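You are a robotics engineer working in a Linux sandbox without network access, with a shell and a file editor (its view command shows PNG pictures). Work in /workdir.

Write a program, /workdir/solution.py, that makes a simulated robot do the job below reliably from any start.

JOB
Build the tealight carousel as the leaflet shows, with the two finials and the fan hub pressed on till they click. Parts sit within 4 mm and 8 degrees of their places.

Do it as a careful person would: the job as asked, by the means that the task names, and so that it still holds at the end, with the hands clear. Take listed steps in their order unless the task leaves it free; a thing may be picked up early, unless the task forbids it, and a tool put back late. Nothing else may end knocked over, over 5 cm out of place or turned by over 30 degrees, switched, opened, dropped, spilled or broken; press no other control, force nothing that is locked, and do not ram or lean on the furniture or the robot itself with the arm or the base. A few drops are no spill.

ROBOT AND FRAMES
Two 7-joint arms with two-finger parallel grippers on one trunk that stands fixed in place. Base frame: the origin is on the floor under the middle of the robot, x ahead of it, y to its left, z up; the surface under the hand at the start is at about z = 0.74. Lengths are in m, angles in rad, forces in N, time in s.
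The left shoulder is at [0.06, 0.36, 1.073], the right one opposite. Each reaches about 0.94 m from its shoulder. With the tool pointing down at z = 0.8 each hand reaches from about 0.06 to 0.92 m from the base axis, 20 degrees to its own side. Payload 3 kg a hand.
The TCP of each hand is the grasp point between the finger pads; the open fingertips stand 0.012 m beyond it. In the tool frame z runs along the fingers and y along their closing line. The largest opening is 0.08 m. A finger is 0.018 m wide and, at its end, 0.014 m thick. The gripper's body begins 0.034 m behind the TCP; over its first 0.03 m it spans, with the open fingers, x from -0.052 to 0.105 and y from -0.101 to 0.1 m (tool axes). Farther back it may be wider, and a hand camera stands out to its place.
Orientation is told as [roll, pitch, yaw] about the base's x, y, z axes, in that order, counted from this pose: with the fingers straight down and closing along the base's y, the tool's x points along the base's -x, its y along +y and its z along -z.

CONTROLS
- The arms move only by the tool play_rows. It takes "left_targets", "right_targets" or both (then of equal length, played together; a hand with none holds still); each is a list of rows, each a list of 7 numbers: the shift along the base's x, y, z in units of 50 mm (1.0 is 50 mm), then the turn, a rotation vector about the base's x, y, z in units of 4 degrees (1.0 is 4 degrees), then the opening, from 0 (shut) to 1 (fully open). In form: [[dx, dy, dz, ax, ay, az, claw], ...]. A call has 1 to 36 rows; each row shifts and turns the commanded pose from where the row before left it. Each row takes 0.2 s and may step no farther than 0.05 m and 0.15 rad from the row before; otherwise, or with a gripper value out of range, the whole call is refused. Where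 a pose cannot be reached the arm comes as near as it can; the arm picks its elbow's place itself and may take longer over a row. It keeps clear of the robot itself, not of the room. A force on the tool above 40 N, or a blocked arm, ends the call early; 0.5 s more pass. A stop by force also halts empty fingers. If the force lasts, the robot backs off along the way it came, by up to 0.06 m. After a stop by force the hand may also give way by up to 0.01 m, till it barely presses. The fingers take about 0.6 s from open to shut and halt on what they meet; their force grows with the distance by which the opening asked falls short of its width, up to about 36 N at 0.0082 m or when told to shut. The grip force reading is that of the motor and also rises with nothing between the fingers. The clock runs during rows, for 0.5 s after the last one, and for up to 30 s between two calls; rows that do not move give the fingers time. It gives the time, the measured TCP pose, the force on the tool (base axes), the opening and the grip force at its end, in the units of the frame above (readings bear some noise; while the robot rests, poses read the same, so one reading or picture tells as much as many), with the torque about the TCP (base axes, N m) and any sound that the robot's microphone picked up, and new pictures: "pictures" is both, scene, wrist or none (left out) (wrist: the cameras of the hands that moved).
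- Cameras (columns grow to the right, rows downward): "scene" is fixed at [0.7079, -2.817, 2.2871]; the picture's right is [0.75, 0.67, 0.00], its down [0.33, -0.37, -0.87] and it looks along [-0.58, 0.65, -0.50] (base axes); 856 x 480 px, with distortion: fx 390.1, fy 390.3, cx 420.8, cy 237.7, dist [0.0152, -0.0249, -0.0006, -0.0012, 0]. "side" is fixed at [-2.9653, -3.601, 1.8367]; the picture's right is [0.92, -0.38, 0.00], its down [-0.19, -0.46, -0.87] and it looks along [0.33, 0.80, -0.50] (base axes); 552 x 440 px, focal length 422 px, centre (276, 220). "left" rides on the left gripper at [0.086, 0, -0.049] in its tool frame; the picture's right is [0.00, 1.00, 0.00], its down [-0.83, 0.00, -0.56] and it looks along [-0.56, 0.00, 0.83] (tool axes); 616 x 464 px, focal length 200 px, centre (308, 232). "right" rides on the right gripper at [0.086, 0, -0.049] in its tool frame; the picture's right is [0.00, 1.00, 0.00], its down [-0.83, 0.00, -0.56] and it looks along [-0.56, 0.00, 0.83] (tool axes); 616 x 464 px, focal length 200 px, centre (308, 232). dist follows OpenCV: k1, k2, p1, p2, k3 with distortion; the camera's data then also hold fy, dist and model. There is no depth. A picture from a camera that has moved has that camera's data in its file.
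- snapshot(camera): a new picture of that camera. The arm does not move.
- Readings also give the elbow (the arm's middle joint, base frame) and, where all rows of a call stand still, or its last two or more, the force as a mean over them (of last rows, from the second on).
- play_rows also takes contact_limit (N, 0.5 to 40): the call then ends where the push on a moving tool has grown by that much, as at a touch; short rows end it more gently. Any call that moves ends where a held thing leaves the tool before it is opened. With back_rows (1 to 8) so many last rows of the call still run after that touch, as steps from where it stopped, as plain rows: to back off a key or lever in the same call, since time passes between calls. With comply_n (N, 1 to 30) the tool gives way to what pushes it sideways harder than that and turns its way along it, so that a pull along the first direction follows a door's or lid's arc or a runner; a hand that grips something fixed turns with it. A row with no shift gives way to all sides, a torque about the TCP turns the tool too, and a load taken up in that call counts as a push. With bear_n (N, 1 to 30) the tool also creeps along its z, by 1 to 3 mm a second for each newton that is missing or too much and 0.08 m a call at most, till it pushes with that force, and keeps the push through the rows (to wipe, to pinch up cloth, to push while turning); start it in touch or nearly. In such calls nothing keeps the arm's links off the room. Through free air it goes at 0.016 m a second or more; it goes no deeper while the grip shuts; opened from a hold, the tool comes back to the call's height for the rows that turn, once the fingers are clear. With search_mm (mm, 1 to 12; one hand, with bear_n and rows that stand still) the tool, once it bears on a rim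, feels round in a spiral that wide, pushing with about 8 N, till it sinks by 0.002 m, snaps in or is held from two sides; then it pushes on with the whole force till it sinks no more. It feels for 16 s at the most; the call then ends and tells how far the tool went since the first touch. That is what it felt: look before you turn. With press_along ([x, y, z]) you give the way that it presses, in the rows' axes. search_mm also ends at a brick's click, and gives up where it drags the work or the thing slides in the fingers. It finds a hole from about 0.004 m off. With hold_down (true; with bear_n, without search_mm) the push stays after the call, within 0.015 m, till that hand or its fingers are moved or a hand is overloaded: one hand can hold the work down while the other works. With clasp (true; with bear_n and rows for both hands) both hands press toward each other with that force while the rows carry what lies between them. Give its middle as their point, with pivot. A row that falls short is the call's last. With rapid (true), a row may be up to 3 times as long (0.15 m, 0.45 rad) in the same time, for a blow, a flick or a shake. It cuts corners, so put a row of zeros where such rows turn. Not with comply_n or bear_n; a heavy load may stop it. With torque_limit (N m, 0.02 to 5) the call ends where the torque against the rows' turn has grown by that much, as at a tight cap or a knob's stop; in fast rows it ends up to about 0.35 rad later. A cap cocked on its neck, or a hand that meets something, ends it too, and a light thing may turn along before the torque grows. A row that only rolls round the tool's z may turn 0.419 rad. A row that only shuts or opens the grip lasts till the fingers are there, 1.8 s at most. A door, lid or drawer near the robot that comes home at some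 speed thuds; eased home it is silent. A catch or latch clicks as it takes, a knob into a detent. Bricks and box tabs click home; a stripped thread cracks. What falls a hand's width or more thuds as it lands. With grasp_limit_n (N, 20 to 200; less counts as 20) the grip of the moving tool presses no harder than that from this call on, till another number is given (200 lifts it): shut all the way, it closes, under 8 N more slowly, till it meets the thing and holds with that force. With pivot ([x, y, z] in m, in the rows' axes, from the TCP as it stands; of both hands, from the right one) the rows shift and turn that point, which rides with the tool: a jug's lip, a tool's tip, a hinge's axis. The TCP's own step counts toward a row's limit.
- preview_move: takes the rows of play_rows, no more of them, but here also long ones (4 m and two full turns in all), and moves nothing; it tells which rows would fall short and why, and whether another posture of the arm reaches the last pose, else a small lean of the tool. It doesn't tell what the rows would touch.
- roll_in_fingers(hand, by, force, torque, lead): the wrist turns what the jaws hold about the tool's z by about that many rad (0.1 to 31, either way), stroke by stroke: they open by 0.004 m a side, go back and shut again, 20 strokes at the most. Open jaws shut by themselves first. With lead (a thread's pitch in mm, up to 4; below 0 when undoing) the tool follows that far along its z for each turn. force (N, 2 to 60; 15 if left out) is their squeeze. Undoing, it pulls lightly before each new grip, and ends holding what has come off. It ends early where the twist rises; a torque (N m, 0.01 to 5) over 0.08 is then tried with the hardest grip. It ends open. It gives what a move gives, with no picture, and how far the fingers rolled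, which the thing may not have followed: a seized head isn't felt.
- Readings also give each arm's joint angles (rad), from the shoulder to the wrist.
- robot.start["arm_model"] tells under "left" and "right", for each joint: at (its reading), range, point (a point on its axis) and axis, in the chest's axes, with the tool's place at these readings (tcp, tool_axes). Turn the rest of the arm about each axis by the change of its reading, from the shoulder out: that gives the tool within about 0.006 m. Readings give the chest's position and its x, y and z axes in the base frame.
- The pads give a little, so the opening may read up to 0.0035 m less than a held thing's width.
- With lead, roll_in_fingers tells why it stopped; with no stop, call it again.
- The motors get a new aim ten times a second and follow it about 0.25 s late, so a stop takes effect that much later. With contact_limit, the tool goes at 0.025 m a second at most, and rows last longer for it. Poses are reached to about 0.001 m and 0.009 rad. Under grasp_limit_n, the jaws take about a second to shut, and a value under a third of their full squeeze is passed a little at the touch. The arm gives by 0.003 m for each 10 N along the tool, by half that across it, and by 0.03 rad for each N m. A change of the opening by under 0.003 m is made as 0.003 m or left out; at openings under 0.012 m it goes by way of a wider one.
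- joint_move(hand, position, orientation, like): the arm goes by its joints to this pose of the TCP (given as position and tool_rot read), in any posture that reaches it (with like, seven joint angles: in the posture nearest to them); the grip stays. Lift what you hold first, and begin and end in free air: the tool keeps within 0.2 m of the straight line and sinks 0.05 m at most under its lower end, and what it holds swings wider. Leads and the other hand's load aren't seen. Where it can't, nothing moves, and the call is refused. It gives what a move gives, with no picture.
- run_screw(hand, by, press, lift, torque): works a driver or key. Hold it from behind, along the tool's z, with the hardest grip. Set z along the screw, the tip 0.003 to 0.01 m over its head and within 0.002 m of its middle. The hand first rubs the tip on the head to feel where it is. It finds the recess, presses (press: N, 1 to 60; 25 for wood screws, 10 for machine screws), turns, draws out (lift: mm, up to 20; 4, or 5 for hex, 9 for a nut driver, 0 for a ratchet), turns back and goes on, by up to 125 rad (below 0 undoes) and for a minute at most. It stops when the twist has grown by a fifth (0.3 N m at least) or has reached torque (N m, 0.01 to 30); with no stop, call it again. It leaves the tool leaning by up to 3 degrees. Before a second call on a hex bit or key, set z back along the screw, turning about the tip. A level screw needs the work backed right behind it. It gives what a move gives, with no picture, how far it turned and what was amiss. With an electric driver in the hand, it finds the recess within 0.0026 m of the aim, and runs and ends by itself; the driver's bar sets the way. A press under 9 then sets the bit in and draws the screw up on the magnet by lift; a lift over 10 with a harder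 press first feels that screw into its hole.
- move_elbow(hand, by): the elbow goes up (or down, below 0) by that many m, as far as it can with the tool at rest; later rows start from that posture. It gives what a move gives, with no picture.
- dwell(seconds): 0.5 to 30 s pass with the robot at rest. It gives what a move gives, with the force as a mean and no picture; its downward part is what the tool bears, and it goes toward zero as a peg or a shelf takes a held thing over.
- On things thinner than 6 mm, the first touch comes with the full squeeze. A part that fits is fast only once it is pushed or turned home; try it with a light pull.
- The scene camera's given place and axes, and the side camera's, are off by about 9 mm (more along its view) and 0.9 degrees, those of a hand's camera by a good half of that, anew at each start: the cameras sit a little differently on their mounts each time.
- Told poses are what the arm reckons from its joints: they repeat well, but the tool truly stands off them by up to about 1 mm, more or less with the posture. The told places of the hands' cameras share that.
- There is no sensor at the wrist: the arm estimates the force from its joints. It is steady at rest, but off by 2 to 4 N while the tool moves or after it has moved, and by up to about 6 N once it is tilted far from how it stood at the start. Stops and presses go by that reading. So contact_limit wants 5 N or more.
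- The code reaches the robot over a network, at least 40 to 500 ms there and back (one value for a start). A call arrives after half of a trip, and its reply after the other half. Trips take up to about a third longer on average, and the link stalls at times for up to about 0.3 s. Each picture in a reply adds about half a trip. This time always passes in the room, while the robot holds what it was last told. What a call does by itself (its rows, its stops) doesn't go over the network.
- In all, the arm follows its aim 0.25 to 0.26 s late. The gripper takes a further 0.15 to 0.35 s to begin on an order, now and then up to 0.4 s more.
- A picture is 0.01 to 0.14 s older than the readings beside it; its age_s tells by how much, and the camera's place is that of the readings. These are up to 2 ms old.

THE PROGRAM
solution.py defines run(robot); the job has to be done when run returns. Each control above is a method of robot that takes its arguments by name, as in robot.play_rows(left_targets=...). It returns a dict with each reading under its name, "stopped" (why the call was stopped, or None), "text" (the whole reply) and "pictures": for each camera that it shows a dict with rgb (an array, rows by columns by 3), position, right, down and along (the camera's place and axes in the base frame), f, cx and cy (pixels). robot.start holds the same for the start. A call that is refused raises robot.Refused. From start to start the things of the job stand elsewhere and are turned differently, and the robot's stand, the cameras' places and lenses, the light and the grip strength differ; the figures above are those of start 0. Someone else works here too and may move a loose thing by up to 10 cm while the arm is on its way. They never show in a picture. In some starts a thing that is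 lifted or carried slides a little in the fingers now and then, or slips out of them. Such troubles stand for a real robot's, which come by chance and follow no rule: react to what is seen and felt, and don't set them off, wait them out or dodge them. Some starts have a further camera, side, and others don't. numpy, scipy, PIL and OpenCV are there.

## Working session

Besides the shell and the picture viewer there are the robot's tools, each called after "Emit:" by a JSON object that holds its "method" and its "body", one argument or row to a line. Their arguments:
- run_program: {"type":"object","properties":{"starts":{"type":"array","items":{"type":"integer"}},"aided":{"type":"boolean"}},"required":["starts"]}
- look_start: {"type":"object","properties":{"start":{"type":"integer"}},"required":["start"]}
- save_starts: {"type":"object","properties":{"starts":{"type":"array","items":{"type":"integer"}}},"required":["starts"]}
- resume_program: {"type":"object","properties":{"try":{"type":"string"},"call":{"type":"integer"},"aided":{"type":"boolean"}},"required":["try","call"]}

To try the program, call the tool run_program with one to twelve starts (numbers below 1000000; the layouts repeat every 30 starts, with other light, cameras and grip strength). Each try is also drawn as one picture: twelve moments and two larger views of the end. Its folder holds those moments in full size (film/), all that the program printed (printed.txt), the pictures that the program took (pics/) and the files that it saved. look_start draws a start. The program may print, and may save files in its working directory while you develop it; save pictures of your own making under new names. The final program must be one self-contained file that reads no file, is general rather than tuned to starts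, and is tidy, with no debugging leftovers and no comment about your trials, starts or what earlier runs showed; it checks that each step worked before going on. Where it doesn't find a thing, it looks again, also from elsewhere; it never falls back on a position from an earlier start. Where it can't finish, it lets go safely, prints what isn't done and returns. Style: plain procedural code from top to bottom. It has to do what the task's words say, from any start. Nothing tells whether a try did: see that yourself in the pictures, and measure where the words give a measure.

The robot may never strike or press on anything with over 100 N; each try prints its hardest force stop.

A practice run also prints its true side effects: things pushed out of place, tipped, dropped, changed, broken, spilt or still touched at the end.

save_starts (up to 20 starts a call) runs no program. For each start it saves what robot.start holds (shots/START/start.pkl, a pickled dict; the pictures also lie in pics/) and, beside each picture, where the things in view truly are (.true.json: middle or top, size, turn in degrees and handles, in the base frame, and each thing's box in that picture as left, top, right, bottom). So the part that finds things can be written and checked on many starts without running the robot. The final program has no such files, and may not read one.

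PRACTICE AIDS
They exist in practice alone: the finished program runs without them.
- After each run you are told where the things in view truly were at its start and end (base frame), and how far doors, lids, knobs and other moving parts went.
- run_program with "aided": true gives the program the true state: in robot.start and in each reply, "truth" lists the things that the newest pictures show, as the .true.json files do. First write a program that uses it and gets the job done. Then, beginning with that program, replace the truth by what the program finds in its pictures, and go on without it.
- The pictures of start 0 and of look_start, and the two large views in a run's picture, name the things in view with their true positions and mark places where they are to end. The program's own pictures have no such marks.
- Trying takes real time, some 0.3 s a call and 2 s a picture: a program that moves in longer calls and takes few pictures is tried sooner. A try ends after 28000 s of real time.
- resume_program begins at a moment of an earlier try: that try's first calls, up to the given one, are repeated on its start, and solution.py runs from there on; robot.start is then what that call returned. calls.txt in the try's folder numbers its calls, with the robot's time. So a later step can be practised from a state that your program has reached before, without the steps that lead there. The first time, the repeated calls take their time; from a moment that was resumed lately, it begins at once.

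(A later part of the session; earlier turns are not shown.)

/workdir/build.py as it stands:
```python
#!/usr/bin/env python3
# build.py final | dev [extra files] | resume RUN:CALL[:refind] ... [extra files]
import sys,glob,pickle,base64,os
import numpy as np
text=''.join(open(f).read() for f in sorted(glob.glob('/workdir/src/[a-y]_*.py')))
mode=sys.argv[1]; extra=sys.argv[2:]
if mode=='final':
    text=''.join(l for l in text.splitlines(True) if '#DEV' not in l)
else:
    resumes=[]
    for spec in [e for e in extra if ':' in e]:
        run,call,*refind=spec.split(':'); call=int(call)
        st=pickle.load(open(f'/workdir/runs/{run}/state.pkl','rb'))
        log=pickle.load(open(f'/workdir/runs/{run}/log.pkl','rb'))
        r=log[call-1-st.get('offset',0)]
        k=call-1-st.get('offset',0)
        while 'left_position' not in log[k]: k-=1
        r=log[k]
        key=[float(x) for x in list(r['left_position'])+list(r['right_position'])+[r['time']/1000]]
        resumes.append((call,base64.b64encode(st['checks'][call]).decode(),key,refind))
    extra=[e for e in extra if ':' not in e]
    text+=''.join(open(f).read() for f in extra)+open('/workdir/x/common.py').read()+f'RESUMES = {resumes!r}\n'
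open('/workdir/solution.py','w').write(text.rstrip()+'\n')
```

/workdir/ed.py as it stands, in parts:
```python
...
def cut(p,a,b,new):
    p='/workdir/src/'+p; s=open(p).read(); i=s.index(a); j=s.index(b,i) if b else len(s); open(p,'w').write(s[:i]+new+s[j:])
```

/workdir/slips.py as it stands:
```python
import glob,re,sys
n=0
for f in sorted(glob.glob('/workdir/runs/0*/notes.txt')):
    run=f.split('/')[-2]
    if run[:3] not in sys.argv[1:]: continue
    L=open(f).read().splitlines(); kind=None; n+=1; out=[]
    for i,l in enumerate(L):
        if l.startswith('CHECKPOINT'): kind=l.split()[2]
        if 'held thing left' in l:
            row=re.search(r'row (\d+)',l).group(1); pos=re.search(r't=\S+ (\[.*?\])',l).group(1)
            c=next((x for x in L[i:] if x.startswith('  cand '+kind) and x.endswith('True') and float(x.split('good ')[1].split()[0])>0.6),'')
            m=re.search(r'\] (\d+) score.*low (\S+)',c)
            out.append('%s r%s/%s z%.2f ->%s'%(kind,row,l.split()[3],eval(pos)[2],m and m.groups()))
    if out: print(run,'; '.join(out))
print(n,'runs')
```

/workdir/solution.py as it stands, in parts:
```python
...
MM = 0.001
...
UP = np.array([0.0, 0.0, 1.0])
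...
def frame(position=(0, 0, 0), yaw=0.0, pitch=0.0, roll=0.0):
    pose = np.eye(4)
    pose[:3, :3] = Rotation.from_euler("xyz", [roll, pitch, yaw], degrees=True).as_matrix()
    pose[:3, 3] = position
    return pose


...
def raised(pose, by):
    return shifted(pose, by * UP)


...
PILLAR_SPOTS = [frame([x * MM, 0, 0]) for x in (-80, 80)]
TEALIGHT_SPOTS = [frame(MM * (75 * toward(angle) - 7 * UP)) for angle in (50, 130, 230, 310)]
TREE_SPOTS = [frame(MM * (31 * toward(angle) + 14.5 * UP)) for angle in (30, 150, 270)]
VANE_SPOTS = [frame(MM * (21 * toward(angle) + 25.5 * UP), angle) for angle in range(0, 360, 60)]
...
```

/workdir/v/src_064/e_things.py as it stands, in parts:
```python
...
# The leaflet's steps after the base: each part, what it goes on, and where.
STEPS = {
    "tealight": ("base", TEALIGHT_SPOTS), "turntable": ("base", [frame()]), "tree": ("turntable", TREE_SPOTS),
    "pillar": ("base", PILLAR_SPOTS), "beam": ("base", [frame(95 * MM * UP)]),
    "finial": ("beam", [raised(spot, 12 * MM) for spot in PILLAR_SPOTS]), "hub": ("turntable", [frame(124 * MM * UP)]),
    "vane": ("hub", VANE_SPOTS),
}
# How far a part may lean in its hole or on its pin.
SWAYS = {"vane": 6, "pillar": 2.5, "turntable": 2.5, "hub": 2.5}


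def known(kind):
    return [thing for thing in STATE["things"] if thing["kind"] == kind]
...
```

```bash
cd /workdir && awk '/CHECKPOINT.*turntable/{c++} c==1' runs/065_start228/notes.txt | grep -v "^  cand" | cut -c1-210 | sed -n 1,75p | grep -v "PIC[0-9]*$" | sed -n 1,60p; echo; grep -B22 "SAY setback tealight at call 108" runs/065_start225/notes.txt | cut -c1-200 | grep -v "^  cand" | tail -16
```

```text
CHECKPOINT 242 turntable real 623
choose turntable roll 0 1.5 right [0.67, -0.165, 0.875, 75.0, 0.0, 0.0] [0.627, 0.165, 0.876, 76.803, 0.0, 0.0] tilt 0
  #244 p l 32  t=552.4 [0.3288, 0.5496, 1.0503] [-0.1, 0.3, 0.0] F [1.4, 0.2, -0.8] w 0.0503 0.0    
  #248 p r 26  t=559.5 [0.6696, -0.092, 0.9351] [0.1, 0.1, 74.7] F [-1.3, -1.7, 0.8] w 0.0168 0.0    
  #251 p r 7  t=562.7 [0.6707, -0.1647, 0.9248] [0.0, 0.1, 75.2] F [0.0, -1.1, 0.8] w 0.0168 0.0    
   spin 0.86 0.0
locate turntable 2 0.96 [-0.4, -0.9, 1.4, -1.8, 0.5, 0.0] [0.6701, -0.1658, 0.7598] tilt 1.9
   shown 329 0.96
   shown 158 0.93
  #254 p r 5  t=565.7 [0.6708, -0.1621, 0.9064] [-0.1, 1.7, 75.2] F [-0.6, -0.6, 1.1] w 0.0168 0.0    
  #255 p r 7 {'contact_limit': 7} t=567.8 [0.6707, -0.1619, 0.8756] [-0.1, 1.8, 75.2] F [-0.1, 0.3, 1.5] w 0.0168 0.1    
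  #256 p r 2  t=569.2 [0.6708, -0.1619, 0.8758] [-0.1, 1.8, 75.2] F [0.1, 0.3, 1.7] w 0.0055 42.6    
  #257 p r 6  t=571.1 [0.6712, -0.1625, 0.8984] [-0.1, 1.8, 75.2] F [-0.6, -0.8, -1.9] w 0.0055 43.3    
  #259 p r 24  t=576.8 [0.5973, 0.2133, 0.9249] [0.2, 0.0, 76.7] F [-1.4, -0.2, 1.2] w 0.0055 42.7    
  #262 p r 6  t=579.9 [0.6278, 0.1647, 0.9192] [0.2, 0.1, 76.7] F [-0.6, -0.4, 0.6] w 0.0055 43.2    
   spin 0.84 0.0
inspect turntable 0.82 [1.1, 0.1, -0.1, -0.3, 0.4, -0.1]
locate base 2 0.93 [1.2, -0.2, -0.6, 0.0, 0.0, -0.1] [0.6284, 0.1646, 0.7589] tilt 0.0
   shown 295 0.93
   shown 142 0.94
  #265 p r 6  t=583.1 [0.6281, 0.165, 0.8965] [-0.4, -0.4, 76.7] F [-0.7, -0.4, 0.2] w 0.0055 42.9    
   spin 0.83 0.0
inspect turntable 0.85 [-0.4, 0.1, -0.2, -0.0, -0.4, -0.1]
locate base 3 0.93 [-0.0, 0.0, 0.1, 0.0, 0.0, -0.0] [0.6284, 0.1647, 0.759] tilt 0.0
   shown 456 0.94
   shown 162 0.94
  #267 p r 2  t=585.4 [0.6284, 0.166, 0.8914] [-0.4, -0.3, 76.2] F [-1.0, -1.5, -0.5] w 0.0055 43.5    
over [0.2, 0.3, 16.8, 0.2, -0.2, -0.3]
  #268 p r 18 {'bear_n': 10, 'press_along': [0, 0, -1]} t=589.6 [0.629, 0.1655, 0.8897] [-0.4, -0.4, 76.2] F [-2.2, -2.4, 9.9] w 0.0055 42.9    
inserted turntable [0.7793, -0.1652, 15.1049]
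  #269 p r 10 {'bear_n': 10, 'press_along': [0, 0, -1], 'search_mm': 3} t=593.1 [0.6286, 0.1636, 0.878] [-0.2, -1.9, 76.2] F [-1.1, 0.1, 1.1] w 0.0055 43.5 stopped in row 10 (right hand): it sank and bears agai
felt [0.3793, -2.0652, 3.4049]
  #270 p r 8  t=595.3 [0.6283, 0.1635, 0.9069] [-0.3, -1.9, 76.2] F [-1.6, 0.1, -1.7] w 0.0055 43.1    
  #272 p r 20  t=600.2 [0.6131, 0.1824, 0.9147] [-0.1, -0.1, -47.0] F [-0.6, -0.6, -0.2] w 0.0055 42.7    
  #275 p r 16  t=605.4 [0.6107, 0.1489, 0.915] [-0.1, 0.1, 42.3] F [-0.4, 0.1, -0.3] w 0.0055 42.8    
  #278 p r 16  t=610.6 [0.6442, 0.1475, 0.9151] [0.1, 0.0, 132.6] F [-1.2, -0.3, -1.0] w 0.0055 43.3    
  #281 p r 16  t=615.7 [0.6451, 0.1802, 0.9155] [0.1, 0.0, -137.4] F [-0.6, -1.3, -0.1] w 0.0055 42.8    
   spin 0.87 0.0
support base 0.9 [0.1723, 0.0189, 0.0, 0.0, 0.0, 0.152]
  #284 p r 23  t=622.6 [0.5989, 0.2142, 0.9239] [-0.2, -0.1, 76.9] F [0.0, -0.8, -1.4] w 0.0055 42.8    
  #287 p r 6  t=625.6 [0.629, 0.1658, 0.919] [-0.3, 0.1, 76.6] F [-0.8, -0.8, 0.4] w 0.0055 42.7    
   spin 0.82 0.0
inspect turntable 0.87 [3.6, 0.0, -0.1, 0.0, 1.6, -0.0]
locate base 2 0.93 [-0.1, -0.1, 0.2, 0.0, 0.0, -0.0] [0.6284, 0.1646, 0.7593] tilt 0.0
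   shown 310 0.93
   shown 157 0.92
  #290 p r 6  t=628.9 [0.6287, 0.1661, 0.8959] [-0.2, -1.8, 76.6] F [-1.9, -1.1, -0.5] w 0.0055 43.0    
   spin 0.83 0.0
inspect turntable 0.85 [0.0, -0.1, 0.0, 0.0, -0.1, -0.0]
locate base 3 0.94 [0.0, -0.0, 0.0, 0.0, 0.0, -0.0] [0.6284, 0.1646, 0.7593] tilt 0.0
   shown 472 0.94
   shown 162 0.95
  #292 p r 2  t=631.1 [0.6287, 0.1661, 0.8915] [-0.2, -1.8, 76.6] F [-1.2, -0.9, -0.1] w 0.0055 43.1    
over [0.2, -0.1, 16.6, 0.3, 0.0, 0.1]
  #293 p r 18 {'bear_n': 10, 'press_along': [0, 0, -1]} t=635.4 [0.6294, 0.1663, 0.8895] [-0.2, -1.6, 76.5] F [-2.9, -1.4, 9.2] w 0.0055 43.4    
inserted turntable [0.9127, 0.1218, 14.6451]
  #294 p r 10 {'bear_n': 10, 'press_along': [0, 0, -1], 'search_mm': 3} t=637.4 [0.6285, 0.1668, 0.878] [-0.6, -2.7, 76.6] F [-1.0, -1.3, 0.8] w 0.0055 43.2 stopped in row 8 (right hand): it sank and bears agai
felt [0.0127, 0.6218, 3.1451]
  #295 p r 8  t=639.7 [0.6291, 0.1665, 0.9069] [-0.7, -2.8, 76.6] F [0.1, -0.6, -1.5] w 0.0055 42.6    
  #297 p r 20  t=644.6 [0.6126, 0.1831, 0.915] [0.1, 0.0, -47.0] F [-1.0, -1.0, -0.3] w 0.0055 42.4    

   shown 142 0.66
CHECKPOINT 94 tealight real 140
choose tealight roll 0 0.99 left [0.603, 0.272, 0.779, -60.0, 0.0, 0.0] [0.611, 0.159, 0.774, -59.841, 0.0, 0.0] tilt 0
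  #98 p l 10  t=203.1 [0.6557, 0.2219, 0.8393] [0.2, 0.0, -60.0] F [-0.5, -0.6, 0.6] w 0.0503 0.0    
  #99 p l 2  t=204.4 [0.6557, 0.2216, 0.8393] [0.2, 0.0, -60.0] F [-0.5, -0.7, 0.6] w 0.0503 0.0    PIC28
  #101 p l 7  t=207.3 [0.6027, 0.2723, 0.8198] [0.3, 0.0, -60.0] F [0.1, -0.1, 0.8] w 0.0503 0.1    
  #102 p l 2  t=208.6 [0.6028, 0.2723, 0.8197] [0.2, 0.0, -60.0] F [0.1, 0.2, 0.5] w 0.0503 0.0    PIC29
locate tealight 2 0.89 [-0.0, 0.8, 1.0, 0.0, 0.0, 0.0] [0.6031, 0.2728, 0.759] tilt 0.0
   shown 318 0.89
   shown 135 0.84
  #104 p l 5  t=211.2 [0.6028, 0.2726, 0.8108] [0.2, 0.0, -60.0] F [0.2, 0.1, 1.5] w 0.0503 0.0    
  #105 p l 7 {'contact_limit': 7} t=213.5 [0.6026, 0.273, 0.7805] [-0.1, 0.2, -60.0] F [1.0, -0.1, -0.3] w 0.0503 0.1    
  #106 p l 2  t=215.5 [0.6028, 0.273, 0.7807] [-0.2, 0.3, -59.9] F [1.3, 0.2, 0.0] w 0.0 30.5    
  #107 p l 2  t=217.2 [0.6028, 0.273, 0.7807] [-0.2, 0.3, -59.9] F [1.4, 0.1, -0.1] w 0.0495 0.0    
  #108 p l 6  t=219.3 [0.6031, 0.2727, 0.8155] [-0.2, 0.3, -60.0] F [-0.5, -0.8, -0.5] w 0.0495 0.1    
SAY setback tealight at call 108 
```

```bash
cd /workdir && cat > t54.py <<'E'
import glob,re,numpy as np,collections,sys
D=collections.defaultdict(list);F=collections.defaultdict(list)
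for f in sorted(sum((glob.glob(f'runs/{p}_*/notes.txt') for p in sys.argv[1:]),[])):
    if '061_start209' in f: continue
    L=[l for l in open(f) if re.match('inserted|felt',l)]
    for i,l in enumerate(L):
        if l.startswith('inserted'):
            k=l.split()[1]; z=eval(l.split(None,2)[2])[2]
            if i+1<len(L) and L[i+1].startswith('felt'): F[k].append((f[11:17],round(z,1),round(eval(L[i+1][5:])[2],1)))
            else: D[k].append(z)
for k in D: print(k,len(D[k]),np.percentile(D[k],[0,5,50,95,100]).round(1),'felt',len(F[k]),' '.join('%s:%s>%s'%(a[3:],b,c) for a,b,c in F[k]))
E
python3 t54.py 038 039 055 057 061 065; awk '/CHECKPOINT.*turntable/{c++} c>=1' runs/065_start228/notes.txt | grep "inserted turn\|felt\|locate turn\|inspect turn\|locate base\|CHECK" | head -32 | cut -c1-120 | tail -18
```

```text
tealight 244 [-0.8 -0.   1.   1.9  2.4] felt 35 133:7.0>1.6 141:2.7>2.0 147:7.8>2.4 148:4.3>1.2 151:4.0>0.8 186:3.7>0.7 186:4.2>1.7 189:4.1>0.4 191:3.9>0.8 192:5.2>1.8 193:6.8>1.7 196:2.7>-1.1 196:3.7>0.1 181:4.5>0.8 182:6.2>1.4 184:4.3>1.1 184:4.1>1.2 185:4.4>0.5 186:4.6>1.6 188:6.2>1.3 189:3.3>1.1 191:3.5>0.3 210:5.7>0.7 211:3.9>0.3 212:5.9>1.2 214:3.6>1.1 215:5.8>0.7 222:4.6>1.7 226:3.6>0.4 226:2.9>0.4 229:4.8>1.3 229:4.2>-0.2 230:3.9>1.2 231:5.0>0.5 232:5.0>1.2
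turntable 60 [0.4 0.7 1.3 2.  2.2] felt 13 133:8.3>1.3 137:13.6>1.3 138:5.1>0.5 186:17.0>2.1 189:8.2>1.3 185:7.1>-0.0 186:2.8>1.6 189:13.6>1.6 216:14.2>2.3 224:2.5>1.5 228:15.1>3.4 228:14.6>3.1 228:14.4>2.5
tree 201 [-7.8 -4.1 -2.8 -1.7  1.7] felt 3 191:4.1>-3.1 217:4.5>-2.7 220:4.8>-2.3
pillar 114 [-5.4 -1.   0.1  0.7  2.4] felt 11 148:5.6>2.4 166:17.1>14.7 166:19.2>4.7 166:8.6>5.5 186:12.1>-1.6 189:2.6>0.4 195:7.8>0.4 181:14.7>0.8 190:12.0>-0.2 215:8.6>-0.8 225:4.4>-0.9
beam 60 [-0.2 -0.1  0.6  1.4  1.7] felt 0 
finial 117 [-0.6  0.9  1.8  2.8  3.7] felt 1 215:7.9>7.5
hub 56 [-0.6 -0.3  0.6  1.1  1.5] felt 0 
vane 283 [-1.8 -0.7  0.8  1.3  1.8] felt 9 135:11.4>2.2 185:13.0>1.7 186:6.1>0.6 210:8.1>-1.1 213:7.3>7.5 213:9.3>9.4 213:8.9>8.9 224:12.4>1.3 225:11.4>11.0
inspect turntable 0.92 [4.5, 0.1, -0.1, -0.0, 1.9, 0.1]
locate base 2 0.94 [0.0, 0.1, -0.1, 0.0, 0.0, -0.3] [0.6285, 0.1648, 0.7592] tilt 0.0
inspect turntable 0.92 [-0.1, -0.2, 0.3, 0.1, -0.4, 0.0]
locate base 3 0.95 [0.1, -0.1, -0.1, 0.0, 0.0, 0.0] [0.6286, 0.1648, 0.7592] tilt 0.0
inserted turntable [-0.0527, 0.4229, 14.4263]
felt [-0.9527, 0.4229, 2.5263]
inspect turntable 0.9 [3.2, 0.1, 0.8, -0.0, 1.2, 0.0]
CHECKPOINT 350 turntable real 763
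locate turntable 2 0.95 [-0.1, -0.2, 0.7, 0.4, 0.0, -0.1] [0.6699, -0.1633, 0.7681] tilt 11.4
inspect turntable 0.87 [0.3, -0.4, 0.0, -0.2, 0.0, -0.1]
locate base 2 0.94 [0.1, -0.3, 0.0, 0.0, 0.0, 0.1] [0.6287, 0.1646, 0.7592] tilt 0.0
inspect turntable 0.9 [0.0, 0.2, -0.1, 0.0, -0.1, -0.2]
locate base 3 0.94 [-0.2, 0.0, 0.1, 0.0, 0.0, 0.0] [0.6285, 0.1646, 0.7592] tilt 0.0
inserted turntable [0.7608, 0.8295, 1.4226]
CHECKPOINT 377 tree real 790
locate turntable 2 0.8 [-0.4, 0.1, 1.8, -0.1, 0.1, -0.4] [0.6281, 0.1647, 0.7611] tilt 0.1
locate turntable 3 0.79 [0.2, -0.1, -0.2, -0.0, -0.1, 0.1] [0.6284, 0.1646, 0.7609] tilt 0.1
CHECKPOINT 404 tree real 818
```

```bash
cd /workdir && python3 - <<'E'
from ed import *
cut('e_things.py','STEPS = {','# How far a part may lean','''STEPS = {
    "tealight": ("base", TEALIGHT_SPOTS),
    "turntable": ("base", [frame(1.3 * MM * UP)]),
    "tree": ("turntable", TREE_SPOTS),
    "pillar": ("base", PILLAR_SPOTS),
    "beam": ("base", [frame(95 * MM * UP)]),
    "finial": ("beam", [raised(spot, 12 * MM) for spot in PILLAR_SPOTS]),
    "hub": ("turntable", [frame(124 * MM * UP)]),
    "vane": ("hub", VANE_SPOTS),
}
''')
E
./build.py dev && python3 -m py_compile solution.py
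```

```text
(no output)
```

Emit:
{"method": "run_program", "body": {
  "starts": [233,234,235,236,237,238,239,240,241,242,243,244]
}}

```text
start 233: the program ran to its end; ended at 1209 s after 673 calls; force stops 0; side effects: none; picture: runs/066_start233/film.png
truly, at the start (base frame, m): carousel base middle [0.617, 0.114, 0.75], turned -93.0 degrees; carousel turntable middle [0.679, -0.204, 0.817], turned -88.0 degrees; green wooden tree middle [0.559, -0.143, 0.778], turned -88.0 degrees; green wooden tree middle [0.561, -0.196, 0.778], turned -88.0 degrees; green wooden tree middle [0.585, -0.322, 0.768], turned -95.0 degrees; turned pillar middle [0.703, -0.045, 0.808], turned -88.0 degrees; turned pillar middle [0.705, -0.101, 0.808], turned -88.0 degrees; cross beam middle [0.592, 0.355, 0.772], turned -1.0 degrees; fan vane middle [0.474, 0.453, 0.775], turned 89.0 degrees; fan vane middle [0.522, 0.452, 0.775], turned 89.0 degrees; fan vane middle [0.57, 0.451, 0.775], turned 89.0 degrees; fan vane middle [0.618, 0.45, 0.775], turned 89.0 degrees; fan vane middle [0.666, 0.449, 0.775], turned 89.0 degrees; fan vane middle [0.714, 0.448, 0.775], turned 89.0 degrees; cream tealight middle [0.443, 0.34, 0.766], turned -37.0 degrees; cream tealight middle [0.549, 0.247, 0.759], turned -2.0 degrees
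truly, at the end (base frame, m): carousel base middle [0.618, 0.113, 0.75], turned -94.0 degrees; carousel turntable middle [0.618, 0.113, 0.819], turned -97.0 degrees; green wooden tree middle [0.636, 0.139, 0.794], turned 118.0 degrees; green wooden tree middle [0.63, 0.085, 0.794], turned -4.0 degrees; green wooden tree middle [0.587, 0.117, 0.794], turned 7.0 degrees; turned pillar middle [0.623, 0.193, 0.81], turned -76.0 degrees; turned pillar middle [0.613, 0.033, 0.81], turned -60.0 degrees; cross beam middle [0.618, 0.113, 0.861], turned -94.0 degrees; fan vane middle [0.558, 0.084, 0.909], turned -154.0 degrees; fan vane middle [0.614, 0.047, 0.909], turned -94.0 degrees; fan vane middle [0.563, 0.151, 0.909], turned 146.0 degrees; fan vane middle [0.623, 0.18, 0.909], turned 86.0 degrees; fan vane middle [0.678, 0.143, 0.909], turned 26.0 degrees; fan vane middle [0.674, 0.076, 0.909], turned -34.0 degrees; cream tealight middle [0.564, 0.165, 0.761], turned -50.0 degrees; cream tealight middle [0.672, 0.061, 0.761], turned -62.0 degrees
The carousel is built.

start 234: the program ran to its end; ended at 1436 s after 748 calls; force stops 0; side effects: none; picture: runs/066_start234/film.png
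truly, at the start (base frame, m): carousel base middle [0.515, 0.173, 0.75], turned -85.0 degrees; carousel turntable middle [0.637, -0.157, 0.817], turned -85.0 degrees; green wooden tree middle [0.514, -0.103, 0.778], turned -85.0 degrees; green wooden tree middle [0.519, -0.156, 0.778], turned -85.0 degrees; green wooden tree middle [0.524, -0.209, 0.778], turned -85.0 degrees; turned pillar middle [0.652, 0.003, 0.808], turned -85.0 degrees; turned pillar middle [0.657, -0.053, 0.808], turned -85.0 degrees; cross beam middle [0.54, 0.397, 0.772], turned -3.0 degrees; fan vane middle [0.425, 0.499, 0.775], turned 87.0 degrees; fan vane middle [0.473, 0.497, 0.775], turned 87.0 degrees; fan vane middle [0.521, 0.494, 0.775], turned 87.0 degrees; fan vane middle [0.569, 0.492, 0.775], turned 87.0 degrees; fan vane middle [0.617, 0.489, 0.775], turned 87.0 degrees; fan vane middle [0.665, 0.486, 0.775], turned 87.0 degrees; cream tealight middle [0.366, 0.335, 0.759], turned 85.0 degrees; cream tealight middle [0.501, 0.338, 0.766], turned -93.0 degrees
truly, at the end (base frame, m): carousel base middle [0.516, 0.173, 0.75], turned -85.0 degrees; carousel turntable middle [0.516, 0.173, 0.819], turned -87.0 degrees; green wooden tree middle [0.53, 0.201, 0.794], turned 82.0 degrees; green wooden tree middle [0.485, 0.172, 0.794], turned 17.0 degrees; turned pillar middle [0.509, 0.253, 0.81], turned -62.0 degrees; turned pillar middle [0.523, 0.094, 0.81], turned -64.0 degrees; cross beam middle [0.516, 0.173, 0.861], turned -85.0 degrees; fan vane middle [0.571, 0.21, 0.909], turned 34.0 degrees; fan vane middle [0.521, 0.106, 0.908], turned -86.0 degrees; fan vane middle [0.511, 0.239, 0.909], turned 94.0 degrees; fan vane middle [0.455, 0.202, 0.909], turned 154.0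 degrees; fan vane middle [0.461, 0.135, 0.909], turned -146.0 degrees; fan vane middle [0.576, 0.144, 0.909], turned -26.0 degrees; cream tealight middle [0.464, 0.12, 0.761], turned 34.0 degrees; cream tealight middle [0.577, 0.13, 0.761], turned -119.0 degrees; cream tealight middle [0.569, 0.225, 0.761], turned -103.0 degrees
The carousel is built.

start 235: the program ran to its end; ended at 1079 s after 668 calls; force stops 0; side effects: none; picture: runs/066_start235/film.png
truly, at the start (base frame, m): carousel base middle [0.504, 0.103, 0.75], turned -83.0 degrees; carousel turntable middle [0.57, -0.215, 0.817], turned -90.0 degrees; green wooden tree middle [0.453, -0.15, 0.778], turned -90.0 degrees; green wooden tree middle [0.4, -0.318, 0.768], turned 95.0 degrees; green wooden tree middle [0.493, -0.328, 0.768], turned 62.0 degrees; turned pillar middle [0.6, -0.057, 0.808], turned -90.0 degrees; turned pillar middle [0.6, -0.113, 0.808], turned -90.0 degrees; cross beam middle [0.498, 0.349, 0.772], turned 6.0 degrees; fan vane middle [0.37, 0.433, 0.775], turned 96.0 degrees; fan vane middle [0.418, 0.437, 0.775], turned 96.0 degrees; fan vane middle [0.465, 0.442, 0.775], turned 96.0 degrees; fan vane middle [0.513, 0.447, 0.775], turned 96.0 degrees; fan vane middle [0.561, 0.451, 0.775], turned 96.0 degrees; fan vane middle [0.609, 0.456, 0.775], turned 96.0 degrees; cream tealight middle [0.342, 0.301, 0.758], turned -78.0 degrees; cream tealight middle [0.425, 0.274, 0.766], turned 12.0 degrees
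truly, at the end (base frame, m): carousel base middle [0.505, 0.103, 0.75], turned -84.0 degrees; carousel turntable middle [0.505, 0.103, 0.819], turned -84.0 degrees; green wooden tree middle [0.517, 0.131, 0.794], turned -68.0 degrees; green wooden tree middle [0.474, 0.1, 0.794], turned -154.0 degrees; green wooden tree middle [0.522, 0.078, 0.794], turned -8.0 degrees; turned pillar middle [0.496, 0.182, 0.81], turned -84.0 degrees; turned pillar middle [0.514, 0.023, 0.81], turned -83.0 degrees; cross beam middle [0.505, 0.102, 0.861], turned -83.0 degrees; fan vane middle [0.567, 0.077, 0.908], turned -23.0 degrees; fan vane middle [0.514, 0.036, 0.909], turned -83.0 degrees; fan vane middle [0.497, 0.169, 0.909], turned 97.0 degrees; fan vane middle [0.559, 0.143, 0.909], turned 37.0 degrees; fan vane middle [0.444, 0.129, 0.909], turned 157.0 degrees; fan vane middle [0.452, 0.062, 0.909], turned -143.0 degrees; cream tealight middle [0.567, 0.061, 0.761], turned -120.0 degrees; cream tealight middle [0.442, 0.144, 0.761], turned 4.0 degrees
The carousel is built.

start 236: the program ran to its end; ended at 1306 s after 676 calls; force stops 0; side effects: none; picture: runs/066_start236/film.png
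truly, at the start (base frame, m): carousel base middle [0.538, 0.12, 0.75], turned -94.0 degrees; carousel turntable middle [0.62, -0.215, 0.817], turned -90.0 degrees; green wooden tree middle [0.503, -0.15, 0.778], turned -90.0 degrees; green wooden tree middle [0.465, -0.328, 0.768], turned -10.0 degrees; green wooden tree middle [0.62, -0.321, 0.768], turned -153.0 degrees; turned pillar middle [0.65, -0.057, 0.808], turned -90.0 degrees; turned pillar middle [0.65, -0.113, 0.808], turned -90.0 degrees; cross beam middle [0.541, 0.343, 0.772], turned -2.0 degrees; fan vane middle [0.424, 0.442, 0.775], turned 88.0 degrees; fan vane middle [0.472, 0.441, 0.775], turned 88.0 degrees; fan vane middle [0.52, 0.439, 0.775], turned 88.0 degrees; fan vane middle [0.568, 0.438, 0.775], turned 88.0 degrees; fan vane middle [0.616, 0.437, 0.775], turned 88.0 degrees; fan vane middle [0.664, 0.435, 0.775], turned 88.0 degrees; cream tealight middle [0.369, 0.287, 0.759], turned -95.0 degrees; cream tealight middle [0.504, 0.283, 0.766], turned -92.0 degrees
truly, at the end (base frame, m): carousel base middle [0.539, 0.12, 0.75], turned -94.0 degrees; carousel turntable middle [0.539, 0.12, 0.819], turned -95.0 degrees; green wooden tree middle [0.556, 0.146, 0.794], turned 102.0 degrees; green wooden tree middle [0.508, 0.122, 0.794], turned 91.0 degrees; green wooden tree middle [0.552, 0.092, 0.794], turned 127.0 degrees; turned pillar middle [0.544, 0.199, 0.81], turned -78.0 degrees; turned pillar middle [0.533, 0.04, 0.81], turned -79.0 degrees; cross beam middle [0.539, 0.119, 0.861], turned -94.0 degrees; fan vane middle [0.596, 0.084, 0.908], turned -32.0 degrees; fan vane middle [0.48, 0.088, 0.909], turned -152.0 degrees; fan vane middle [0.598, 0.15, 0.909], turned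 28.0 degrees; fan vane middle [0.542, 0.186, 0.909], turned 88.0 degrees; fan vane middle [0.482, 0.155, 0.909], turned 148.0 degrees; fan vane middle [0.537, 0.053, 0.909], turned -92.0 degrees; cream tealight middle [0.592, 0.067, 0.761], turned -132.0 degrees; cream tealight middle [0.485, 0.17, 0.761], turned -95.0 degrees
The carousel is built.

start 237: the program ran to its end; ended at 1337 s after 705 calls; force stops 0; side effects: none; picture: runs/066_start237/film.png
truly, at the start (base frame, m): carousel base middle [0.618, 0.11, 0.75], turned -90.0 degrees; carousel turntable middle [0.669, -0.204, 0.817], turned -86.0 degrees; green wooden tree middle [0.547, -0.148, 0.778], turned -86.0 degrees; green wooden tree middle [0.576, -0.323, 0.768], turned 84.0 degrees; green wooden tree middle [0.504, -0.326, 0.768], turned -114.0 degrees; turned pillar middle [0.687, -0.044, 0.808], turned -86.0 degrees; turned pillar middle [0.691, -0.1, 0.808], turned -86.0 degrees; cross beam middle [0.588, 0.333, 0.772], turned 0.0 degrees; fan vane middle [0.468, 0.429, 0.775], turned 90.0 degrees; fan vane middle [0.516, 0.429, 0.775], turned 90.0 degrees; fan vane middle [0.564, 0.429, 0.775], turned 90.0 degrees; fan vane middle [0.612, 0.429, 0.775], turned 90.0 degrees; fan vane middle [0.66, 0.429, 0.775], turned 90.0 degrees; fan vane middle [0.708, 0.429, 0.775], turned 90.0 degrees; cream tealight middle [0.44, 0.227, 0.759], turned 178.0 degrees; cream tealight middle [0.549, 0.224, 0.759], turned 180.0 degrees
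truly, at the end (base frame, m): carousel base middle [0.619, 0.109, 0.75], turned -90.0 degrees; carousel turntable middle [0.62, 0.109, 0.819], turned -91.0 degrees; green wooden tree middle [0.636, 0.136, 0.794], turned 125.0 degrees; green wooden tree middle [0.634, 0.082, 0.794], turned 7.0 degrees; green wooden tree middle [0.589, 0.11, 0.794], turned -11.0 degrees; turned pillar middle [0.619, 0.029, 0.81], turned -72.0 degrees; turned pillar middle [0.62, 0.189, 0.81], turned -69.0 degrees; cross beam middle [0.619, 0.109, 0.861], turned -90.0 degrees; fan vane middle [0.678, 0.076, 0.908], turned -29.0 degrees; fan vane middle [0.621, 0.042, 0.908], turned -89.0 degrees; fan vane middle [0.677, 0.143, 0.909], turned 31.0 degrees; fan vane middle [0.619, 0.176, 0.909], turned 91.0 degrees; fan vane middle [0.561, 0.141, 0.909], turned 151.0 degrees; fan vane middle [0.562, 0.074, 0.909], turned -149.0 degrees; cream tealight middle [0.676, 0.061, 0.761], turned 141.0 degrees; cream tealight middle [0.562, 0.157, 0.761], turned 137.0 degrees
The carousel is built.

start 238: the program ran to its end; ended at 1308 s after 719 calls; force stops 0; side effects: none; picture: runs/066_start238/film.png
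truly, at the start (base frame, m): carousel base middle [0.542, 0.15, 0.75], turned -95.0 degrees; carousel turntable middle [0.57, -0.165, 0.817], turned -90.0 degrees; green wooden tree middle [0.516, -0.274, 0.768], turned 97.0 degrees; green wooden tree middle [0.419, -0.269, 0.768], turned 139.0 degrees; green wooden tree middle [0.556, -0.279, 0.768], turned 86.0 degrees; turned pillar middle [0.6, -0.007, 0.808], turned -90.0 degrees; turned pillar middle [0.6, -0.063, 0.808], turned -90.0 degrees; cross beam middle [0.492, 0.4, 0.772], turned 5.0 degrees; fan vane middle [0.364, 0.485, 0.775], turned 95.0 degrees; fan vane middle [0.412, 0.489, 0.775], turned 95.0 degrees; fan vane middle [0.46, 0.493, 0.775], turned 95.0 degrees; fan vane middle [0.508, 0.497, 0.775], turned 95.0 degrees; fan vane middle [0.556, 0.501, 0.775], turned 95.0 degrees; fan vane middle [0.603, 0.505, 0.775], turned 95.0 degrees; cream tealight middle [0.389, 0.294, 0.759], turned 178.0 degrees; cream tealight middle [0.462, 0.336, 0.766], turned -85.0 degrees
truly, at the end (base frame, m): carousel base middle [0.542, 0.146, 0.75], turned -96.0 degrees; carousel turntable middle [0.542, 0.146, 0.819], turned -97.0 degrees; green wooden tree middle [0.554, 0.118, 0.794], turned -119.0 degrees; green wooden tree middle [0.511, 0.15, 0.794], turned -124.0 degrees; green wooden tree middle [0.56, 0.171, 0.794], turned 112.0 degrees; turned pillar middle [0.55, 0.226, 0.81], turned -79.0 degrees; turned pillar middle [0.533, 0.067, 0.81], turned -80.0 degrees; cross beam middle [0.542, 0.146, 0.861], turned -96.0 degrees; fan vane middle [0.536, 0.079, 0.909], turned -95.0 degrees; fan vane middle [0.597, 0.108, 0.908], turned -35.0 degrees; fan vane middle [0.602, 0.175, 0.909], turned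 25.0 degrees; fan vane middle [0.487, 0.184, 0.909], turned 145.0 degrees; fan vane middle [0.547, 0.213, 0.909], turned 85.0 degrees; fan vane middle [0.481, 0.117, 0.909], turned -155.0 degrees; cream tealight middle [0.604, 0.187, 0.761], turned -142.0 degrees; cream tealight middle [0.479, 0.105, 0.761], turned -117.0 degrees
The carousel is built.

start 239: the program ran to its end; ended at 1130 s after 680 calls; force stops 0; side effects: none; picture: runs/066_start239/film.png
truly, at the start (base frame, m): carousel base middle [0.474, 0.044, 0.75], turned -88.0 degrees; carousel turntable middle [0.57, -0.265, 0.817], turned -90.0 degrees; green wooden tree middle [0.453, -0.2, 0.778], turned -90.0 degrees; green wooden tree middle [0.374, -0.357, 0.768], turned 10.0 degrees; green wooden tree middle [0.531, -0.379, 0.768], turned 125.0 degrees; turned pillar middle [0.6, -0.107, 0.808], turned -90.0 degrees; turned pillar middle [0.6, -0.163, 0.808], turned -90.0 degrees; cross beam middle [0.491, 0.281, 0.772], turned 3.0 degrees; fan vane middle [0.367, 0.371, 0.775], turned 93.0 degrees; fan vane middle [0.415, 0.373, 0.775], turned 93.0 degrees; fan vane middle [0.462, 0.375, 0.775], turned 93.0 degrees; fan vane middle [0.51, 0.378, 0.775], turned 93.0 degrees; fan vane middle [0.558, 0.38, 0.775], turned 93.0 degrees; fan vane middle [0.606, 0.382, 0.775], turned 93.0 degrees; cream tealight middle [0.354, 0.257, 0.766], turned -23.0 degrees; cream tealight middle [0.429, 0.198, 0.766], turned -141.0 degrees
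truly, at the end (base frame, m): carousel base middle [0.47, 0.046, 0.75], turned -93.0 degrees; carousel turntable middle [0.47, 0.046, 0.819], turned -94.0 degrees; green wooden tree middle [0.484, 0.018, 0.794], turned 22.0 degrees; green wooden tree middle [0.487, 0.072, 0.794], turned 21.0 degrees; green wooden tree middle [0.439, 0.048, 0.794], turned -134.0 degrees; turned pillar middle [0.474, 0.126, 0.81], turned -48.0 degrees; turned pillar middle [0.466, -0.034, 0.81], turned -64.0 degrees; cross beam middle [0.47, 0.045, 0.861], turned -93.0 degrees; fan vane middle [0.527, 0.011, 0.909], turned -32.0 degrees; fan vane middle [0.472, 0.113, 0.909], turned 88.0 degrees; fan vane middle [0.413, 0.082, 0.908], turned 148.0 degrees; fan vane middle [0.411, 0.015, 0.909], turned -152.0 degrees; fan vane middle [0.529, 0.078, 0.909], turned 28.0 degrees; fan vane middle [0.467, -0.021, 0.909], turned -92.0 degrees; cream tealight middle [0.416, 0.095, 0.761], turned -43.0 degrees; cream tealight middle [0.529, 0.09, 0.761], turned -131.0 degrees
The carousel is built.

start 240: the program ran to its end; ended at 1689 s after 907 calls; force stops 0; side effects: none; picture: runs/066_start240/film.png
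truly, at the start (base frame, m): carousel base middle [0.631, -0.041, 0.75], turned -84.0 degrees; carousel turntable middle [0.72, -0.365, 0.817], turned -90.0 degrees; green wooden tree middle [0.598, -0.479, 0.768], turned 2.0 degrees; green wooden tree middle [0.603, -0.353, 0.778], turned -90.0 degrees; green wooden tree middle [0.603, -0.406, 0.778], turned -90.0 degrees; turned pillar middle [0.75, -0.207, 0.808], turned -90.0 degrees; turned pillar middle [0.75, -0.263, 0.808], turned -90.0 degrees; cross beam middle [0.645, 0.204, 0.772], turned 1.0 degrees; fan vane middle [0.523, 0.297, 0.775], turned 91.0 degrees; fan vane middle [0.571, 0.298, 0.775], turned 91.0 degrees; fan vane middle [0.619, 0.299, 0.775], turned 91.0 degrees; fan vane middle [0.667, 0.3, 0.775], turned 91.0 degrees; fan vane middle [0.715, 0.301, 0.775], turned 91.0 degrees; fan vane middle [0.763, 0.302, 0.775], turned 91.0 degrees; cream tealight middle [0.521, 0.137, 0.766], turned -14.0 degrees; cream tealight middle [0.583, 0.136, 0.766], turned 160.0 degrees
truly, at the end (base frame, m): carousel base middle [0.632, -0.041, 0.75], turned -84.0 degrees; carousel turntable middle [0.632, -0.041, 0.819], turned -84.0 degrees; green wooden tree middle [0.601, -0.044, 0.794], turned 110.0 degrees; green wooden tree middle [0.65, -0.066, 0.794], turned -159.0 degrees; green wooden tree middle [0.644, -0.012, 0.794], turned 5.0 degrees; turned pillar middle [0.64, -0.121, 0.81], turned -86.0 degrees; turned pillar middle [0.623, 0.039, 0.81], turned -71.0 degrees; cross beam middle [0.631, -0.041, 0.861], turned -84.0 degrees; fan vane middle [0.577, -0.079, 0.909], turned -145.0 degrees; fan vane middle [0.626, 0.026, 0.909], turned 95.0 degrees; fan vane middle [0.571, -0.012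, 0.909], turned 155.0 degrees; fan vane middle [0.687, -0.002, 0.909], turned 35.0 degrees; fan vane middle [0.693, -0.069, 0.909], turned -25.0 degrees; fan vane middle [0.638, -0.107, 0.909], turned -85.0 degrees; cream tealight middle [0.684, 0.012, 0.761], turned -8.0 degrees; cream tealight middle [0.57, 0.0, 0.761], turned 152.0 degrees
The carousel is built.

start 241: the program ran to its end; ended at 1237 s after 756 calls; force stops 0; side effects: none; picture: runs/066_start241/film.png
truly, at the start (base frame, m): carousel base middle [0.694, 0.152, 0.75], turned -89.0 degrees; carousel turntable middle [0.72, -0.165, 0.817], turned -90.0 degrees; green wooden tree middle [0.603, -0.1, 0.778], turned -90.0 degrees; green wooden tree middle [0.603, -0.153, 0.778], turned -90.0 degrees; green wooden tree middle [0.553, -0.267, 0.768], turned -49.0 degrees; turned pillar middle [0.75, -0.007, 0.808], turned -90.0 degrees; turned pillar middle [0.75, -0.063, 0.808], turned -90.0 degrees; cross beam middle [0.638, 0.383, 0.772], turned 0.0 degrees; fan vane middle [0.518, 0.479, 0.775], turned 90.0 degrees; fan vane middle [0.566, 0.479, 0.775], turned 90.0 degrees; fan vane middle [0.614, 0.479, 0.775], turned 90.0 degrees; fan vane middle [0.662, 0.479, 0.775], turned 90.0 degrees; fan vane middle [0.71, 0.479, 0.775], turned 90.0 degrees; fan vane middle [0.758, 0.479, 0.775], turned 90.0 degrees; cream tealight middle [0.495, 0.353, 0.766], turned -175.0 degrees; cream tealight middle [0.607, 0.275, 0.759], turned 0.0 degrees
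truly, at the end (base frame, m): carousel base middle [0.696, 0.154, 0.75], turned -92.0 degrees; carousel turntable middle [0.697, 0.155, 0.819], turned -96.0 degrees; green wooden tree middle [0.715, 0.179, 0.794], turned 101.0 degrees; green wooden tree middle [0.709, 0.126, 0.794], turned -7.0 degrees; green wooden tree middle [0.666, 0.158, 0.794], turned 38.0 degrees; turned pillar middle [0.699, 0.234, 0.81], turned -76.0 degrees; turned pillar middle [0.694, 0.074, 0.81], turned -76.0 degrees; cross beam middle [0.696, 0.154, 0.861], turned -92.0 degrees; fan vane middle [0.636, 0.126, 0.909], turned -155.0 degrees; fan vane middle [0.752, 0.117, 0.909], turned -35.0 degrees; fan vane middle [0.757, 0.183, 0.909], turned 25.0 degrees; fan vane middle [0.642, 0.193, 0.909], turned 145.0 degrees; fan vane middle [0.702, 0.221, 0.909], turned 85.0 degrees; fan vane middle [0.691, 0.088, 0.909], turned -95.0 degrees; cream tealight middle [0.755, 0.199, 0.761], turned -175.0 degrees; cream tealight middle [0.751, 0.106, 0.761], turned 98.0 degrees
The carousel is built.

start 242: the program ran to its end; ended at 1165 s after 652 calls; force stops 0; side effects: none; picture: runs/066_start242/film.png
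truly, at the start (base frame, m): carousel base middle [0.514, 0.026, 0.75], turned -90.0 degrees; carousel turntable middle [0.57, -0.315, 0.817], turned -90.0 degrees; green wooden tree middle [0.453, -0.25, 0.778], turned -90.0 degrees; green wooden tree middle [0.503, -0.423, 0.768], turned -179.0 degrees; green wooden tree middle [0.42, -0.429, 0.768], turned -170.0 degrees; turned pillar middle [0.6, -0.157, 0.808], turned -90.0 degrees; turned pillar middle [0.6, -0.213, 0.808], turned -90.0 degrees; cross beam middle [0.488, 0.233, 0.772], turned 0.0 degrees; fan vane middle [0.368, 0.329, 0.775], turned 90.0 degrees; fan vane middle [0.416, 0.329, 0.775], turned 90.0 degrees; fan vane middle [0.464, 0.329, 0.775], turned 90.0 degrees; fan vane middle [0.512, 0.329, 0.775], turned 90.0 degrees; fan vane middle [0.56, 0.329, 0.775], turned 90.0 degrees; fan vane middle [0.608, 0.329, 0.775], turned 90.0 degrees; cream tealight middle [0.345, 0.217, 0.766], turned -169.0 degrees; cream tealight middle [0.453, 0.172, 0.766], turned -90.0 degrees
truly, at the end (base frame, m): carousel base middle [0.519, 0.026, 0.75], turned -94.0 degrees; carousel turntable middle [0.519, 0.026, 0.819], turned -94.0 degrees; green wooden tree middle [0.533, -0.002, 0.794], turned 175.0 degrees; green wooden tree middle [0.537, 0.052, 0.794], turned -123.0 degrees; green wooden tree middle [0.488, 0.029, 0.794], turned -52.0 degrees; turned pillar middle [0.514, -0.054, 0.81], turned -65.0 degrees; turned pillar middle [0.525, 0.106, 0.81], turned -34.0 degrees; cross beam middle [0.519, 0.026, 0.861], turned -94.0 degrees; fan vane middle [0.515, -0.041, 0.908], turned -94.0 degrees; fan vane middle [0.575, -0.012, 0.908], turned -34.0 degrees; fan vane middle [0.579, 0.055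, 0.909], turned 26.0 degrees; fan vane middle [0.524, 0.092, 0.909], turned 86.0 degrees; fan vane middle [0.464, 0.063, 0.909], turned 146.0 degrees; fan vane middle [0.459, -0.004, 0.909], turned -154.0 degrees; cream tealight middle [0.571, -0.026, 0.761], turned -174.0 degrees; cream tealight middle [0.466, 0.077, 0.761], turned -93.0 degrees
The carousel is built.

start 243: the program ran to its end; ended at 1185 s after 674 calls; force stops 0; side effects: none; picture: runs/066_start243/film.png
truly, at the start (base frame, m): carousel base middle [0.623, -0.007, 0.75], turned -88.0 degrees; carousel turntable middle [0.681, -0.32, 0.817], turned -91.0 degrees; green wooden tree middle [0.565, -0.253, 0.778], turned -91.0 degrees; green wooden tree middle [0.542, -0.405, 0.768], turned -138.0 degrees; green wooden tree middle [0.618, -0.429, 0.768], turned -25.0 degrees; turned pillar middle [0.714, -0.162, 0.808], turned -91.0 degrees; turned pillar middle [0.713, -0.218, 0.808], turned -91.0 degrees; cross beam middle [0.588, 0.233, 0.772], turned 0.0 degrees; fan vane middle [0.468, 0.329, 0.775], turned 90.0 degrees; fan vane middle [0.516, 0.329, 0.775], turned 90.0 degrees; fan vane middle [0.564, 0.329, 0.775], turned 90.0 degrees; fan vane middle [0.612, 0.329, 0.775], turned 90.0 degrees; fan vane middle [0.66, 0.329, 0.775], turned 90.0 degrees; fan vane middle [0.708, 0.329, 0.775], turned 90.0 degrees; cream tealight middle [0.44, 0.16, 0.766], turned 93.0 degrees; cream tealight middle [0.447, 0.231, 0.766], turned 49.0 degrees
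truly, at the end (base frame, m): carousel base middle [0.623, -0.007, 0.75], turned -88.0 degrees; carousel turntable middle [0.623, -0.008, 0.819], turned -88.0 degrees; green wooden tree middle [0.638, 0.02, 0.794], turned -59.0 degrees; green wooden tree middle [0.64, -0.034, 0.794], turned 104.0 degrees; green wooden tree middle [0.593, -0.009, 0.794], turned 81.0 degrees; turned pillar middle [0.626, -0.087, 0.81], turned -77.0 degrees; turned pillar middle [0.621, 0.072, 0.81], turned -89.0 degrees; cross beam middle [0.623, -0.007, 0.861], turned -88.0 degrees; fan vane middle [0.625, -0.075, 0.908], turned -89.0 degrees; fan vane middle [0.682, -0.041, 0.908], turned -29.0 degrees; fan vane middle [0.681, 0.026, 0.909], turned 31.0 degrees; fan vane middle [0.565, 0.024, 0.909], turned 151.0 degrees; fan vane middle [0.623, 0.059, 0.909], turned 91.0 degrees; fan vane middle [0.567, -0.043, 0.909], turned -149.0 degrees; cream tealight middle [0.568, -0.058, 0.761], turned 80.0 degrees; cream tealight middle [0.679, 0.042, 0.761], turned 36.0 degrees
The carousel is built.

start 244: the program ran to its end; ended at 1140 s after 722 calls; force stops 0; side effects: none; picture: runs/066_start244/film.png
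truly, at the start (base frame, m): carousel base middle [0.648, -0.02, 0.75], turned -87.0 degrees; carousel turntable middle [0.679, -0.366, 0.817], turned -91.0 degrees; green wooden tree middle [0.563, -0.3, 0.778], turned -91.0 degrees; green wooden tree middle [0.562, -0.353, 0.778], turned -91.0 degrees; green wooden tree middle [0.562, -0.406, 0.778], turned -91.0 degrees; turned pillar middle [0.711, -0.208, 0.808], turned -91.0 degrees; turned pillar middle [0.71, -0.264, 0.808], turned -91.0 degrees; cross beam middle [0.588, 0.195, 0.772], turned 1.0 degrees; fan vane middle [0.465, 0.288, 0.775], turned 92.0 degrees; fan vane middle [0.514, 0.289, 0.775], turned 92.0 degrees; fan vane middle [0.561, 0.29, 0.775], turned 92.0 degrees; fan vane middle [0.609, 0.291, 0.775], turned 91.0 degrees; fan vane middle [0.657, 0.293, 0.775], turned 91.0 degrees; fan vane middle [0.705, 0.294, 0.775], turned 91.0 degrees; cream tealight middle [0.42, 0.147, 0.759], turned 90.0 degrees; cream tealight middle [0.555, 0.133, 0.766], turned -89.0 degrees
truly, at the end (base frame, m): carousel base middle [0.649, -0.021, 0.75], turned -87.0 degrees; carousel turntable middle [0.649, -0.02, 0.819], turned -83.0 degrees; green wooden tree middle [0.667, -0.046, 0.794], turned -161.0 degrees; green wooden tree middle [0.661, 0.008, 0.794], turned 5.0 degrees; green wooden tree middle [0.618, -0.024, 0.794], turned 67.0 degrees; turned pillar middle [0.653, -0.1, 0.81], turned -89.0 degrees; turned pillar middle [0.645, 0.059, 0.81], turned -87.0 degrees; cross beam middle [0.649, -0.021, 0.861], turned -87.0 degrees; fan vane middle [0.71, -0.049, 0.909], turned -25.0 degrees; fan vane middle [0.655, -0.087, 0.909], turned -85.0 degrees; fan vane middle [0.594, -0.059, 0.909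], turned -145.0 degrees; fan vane middle [0.643, 0.046, 0.909], turned 95.0 degrees; fan vane middle [0.704, 0.018, 0.909], turned 35.0 degrees; fan vane middle [0.588, 0.008, 0.909], turned 155.0 degrees; cream tealight middle [0.709, -0.066, 0.761], turned 36.0 degrees; cream tealight middle [0.59, 0.023, 0.761], turned -85.0 degrees
The carousel is built.
```

```bash
cd /workdir && cp -r src v/src_066 && ./build.py final && cp solution.py v/solution_066.py; for r in runs/066_*; do echo "$(basename $r): $(grep '^SAY' $r/notes.txt | sed 's/SAY //; s/at call //; s/setback //' | tr '\n' ';')"; done; python3 slips.py 065 066; python3 t54.py 066
```

```text
066_start233: tealight 167 shunt;
066_start234: tealight 156 shunt;tealight 238 shunt;
066_start235: tealight 167 shunt;
066_start236: tealight 167 shunt;
066_start237: tealight 140 shunt;tealight 198 shunt;
066_start238: tealight 141 shunt;finial 436 ;
066_start239: tealight 170 shunt;
066_start240: tealight 86 shunt;beam 397 ;slide beam 469 [-0.052, 0.0, 0.0];slide beam 519 [-0.052, 0.0, 0.0];slide beam 543 [-0.02, 0.011, 0.0];slide beam 567 [-0.0, -0.023, 0.0];finial 652 ;
066_start241: tealight 167 shunt;vane 566 ;vane 620 ;
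066_start242: 
066_start243: tealight 167 shunt;
066_start244: tealight 86 shunt;tealight 202 shunt;
065_start223 tealight r15/15 z0.86 ->('0', '1.4'); tealight r6/6 z0.81 ->('0', '14.6')
065_start225 beam r12/22 z0.94 ->('0', '18.3')
065_start228 hub r11/17 z0.95 ->('0', '18.1')
065_start231 tealight r11/12 z0.82 ->('0', '21.1')
066_start240 beam r6/21 z0.90 ->('144', '13.2')
066_start241 vane r14/27 z0.98 ->('20', '4.3')
24 runs
tealight 42 [-0.7 -0.3  1.2  1.9  2.3] felt 6 238:7.0>2.5 239:5.5>0.9 239:3.7>1.4 241:5.8>1.4 242:3.9>0.7 242:4.0>0.9
turntable 11 [-0.8 -0.7 -0.3  0.8  1. ] felt 1 239:11.7>-0.0
tree 36 [-3.9 -3.6 -2.8 -1.7 -1.1] felt 0 
pillar 24 [-0.6 -0.6  0.   0.5  0.6] felt 0 
beam 12 [0.2 0.2 0.9 1.4 1.4] felt 0 
finial 24 [0.2 0.7 1.7 2.8 3. ] felt 0 
hub 12 [-0.4 -0.3  0.2  1.   1.1] felt 0 
vane 73 [-1.2 -0.6  0.7  1.3  1.5] felt 0 
```

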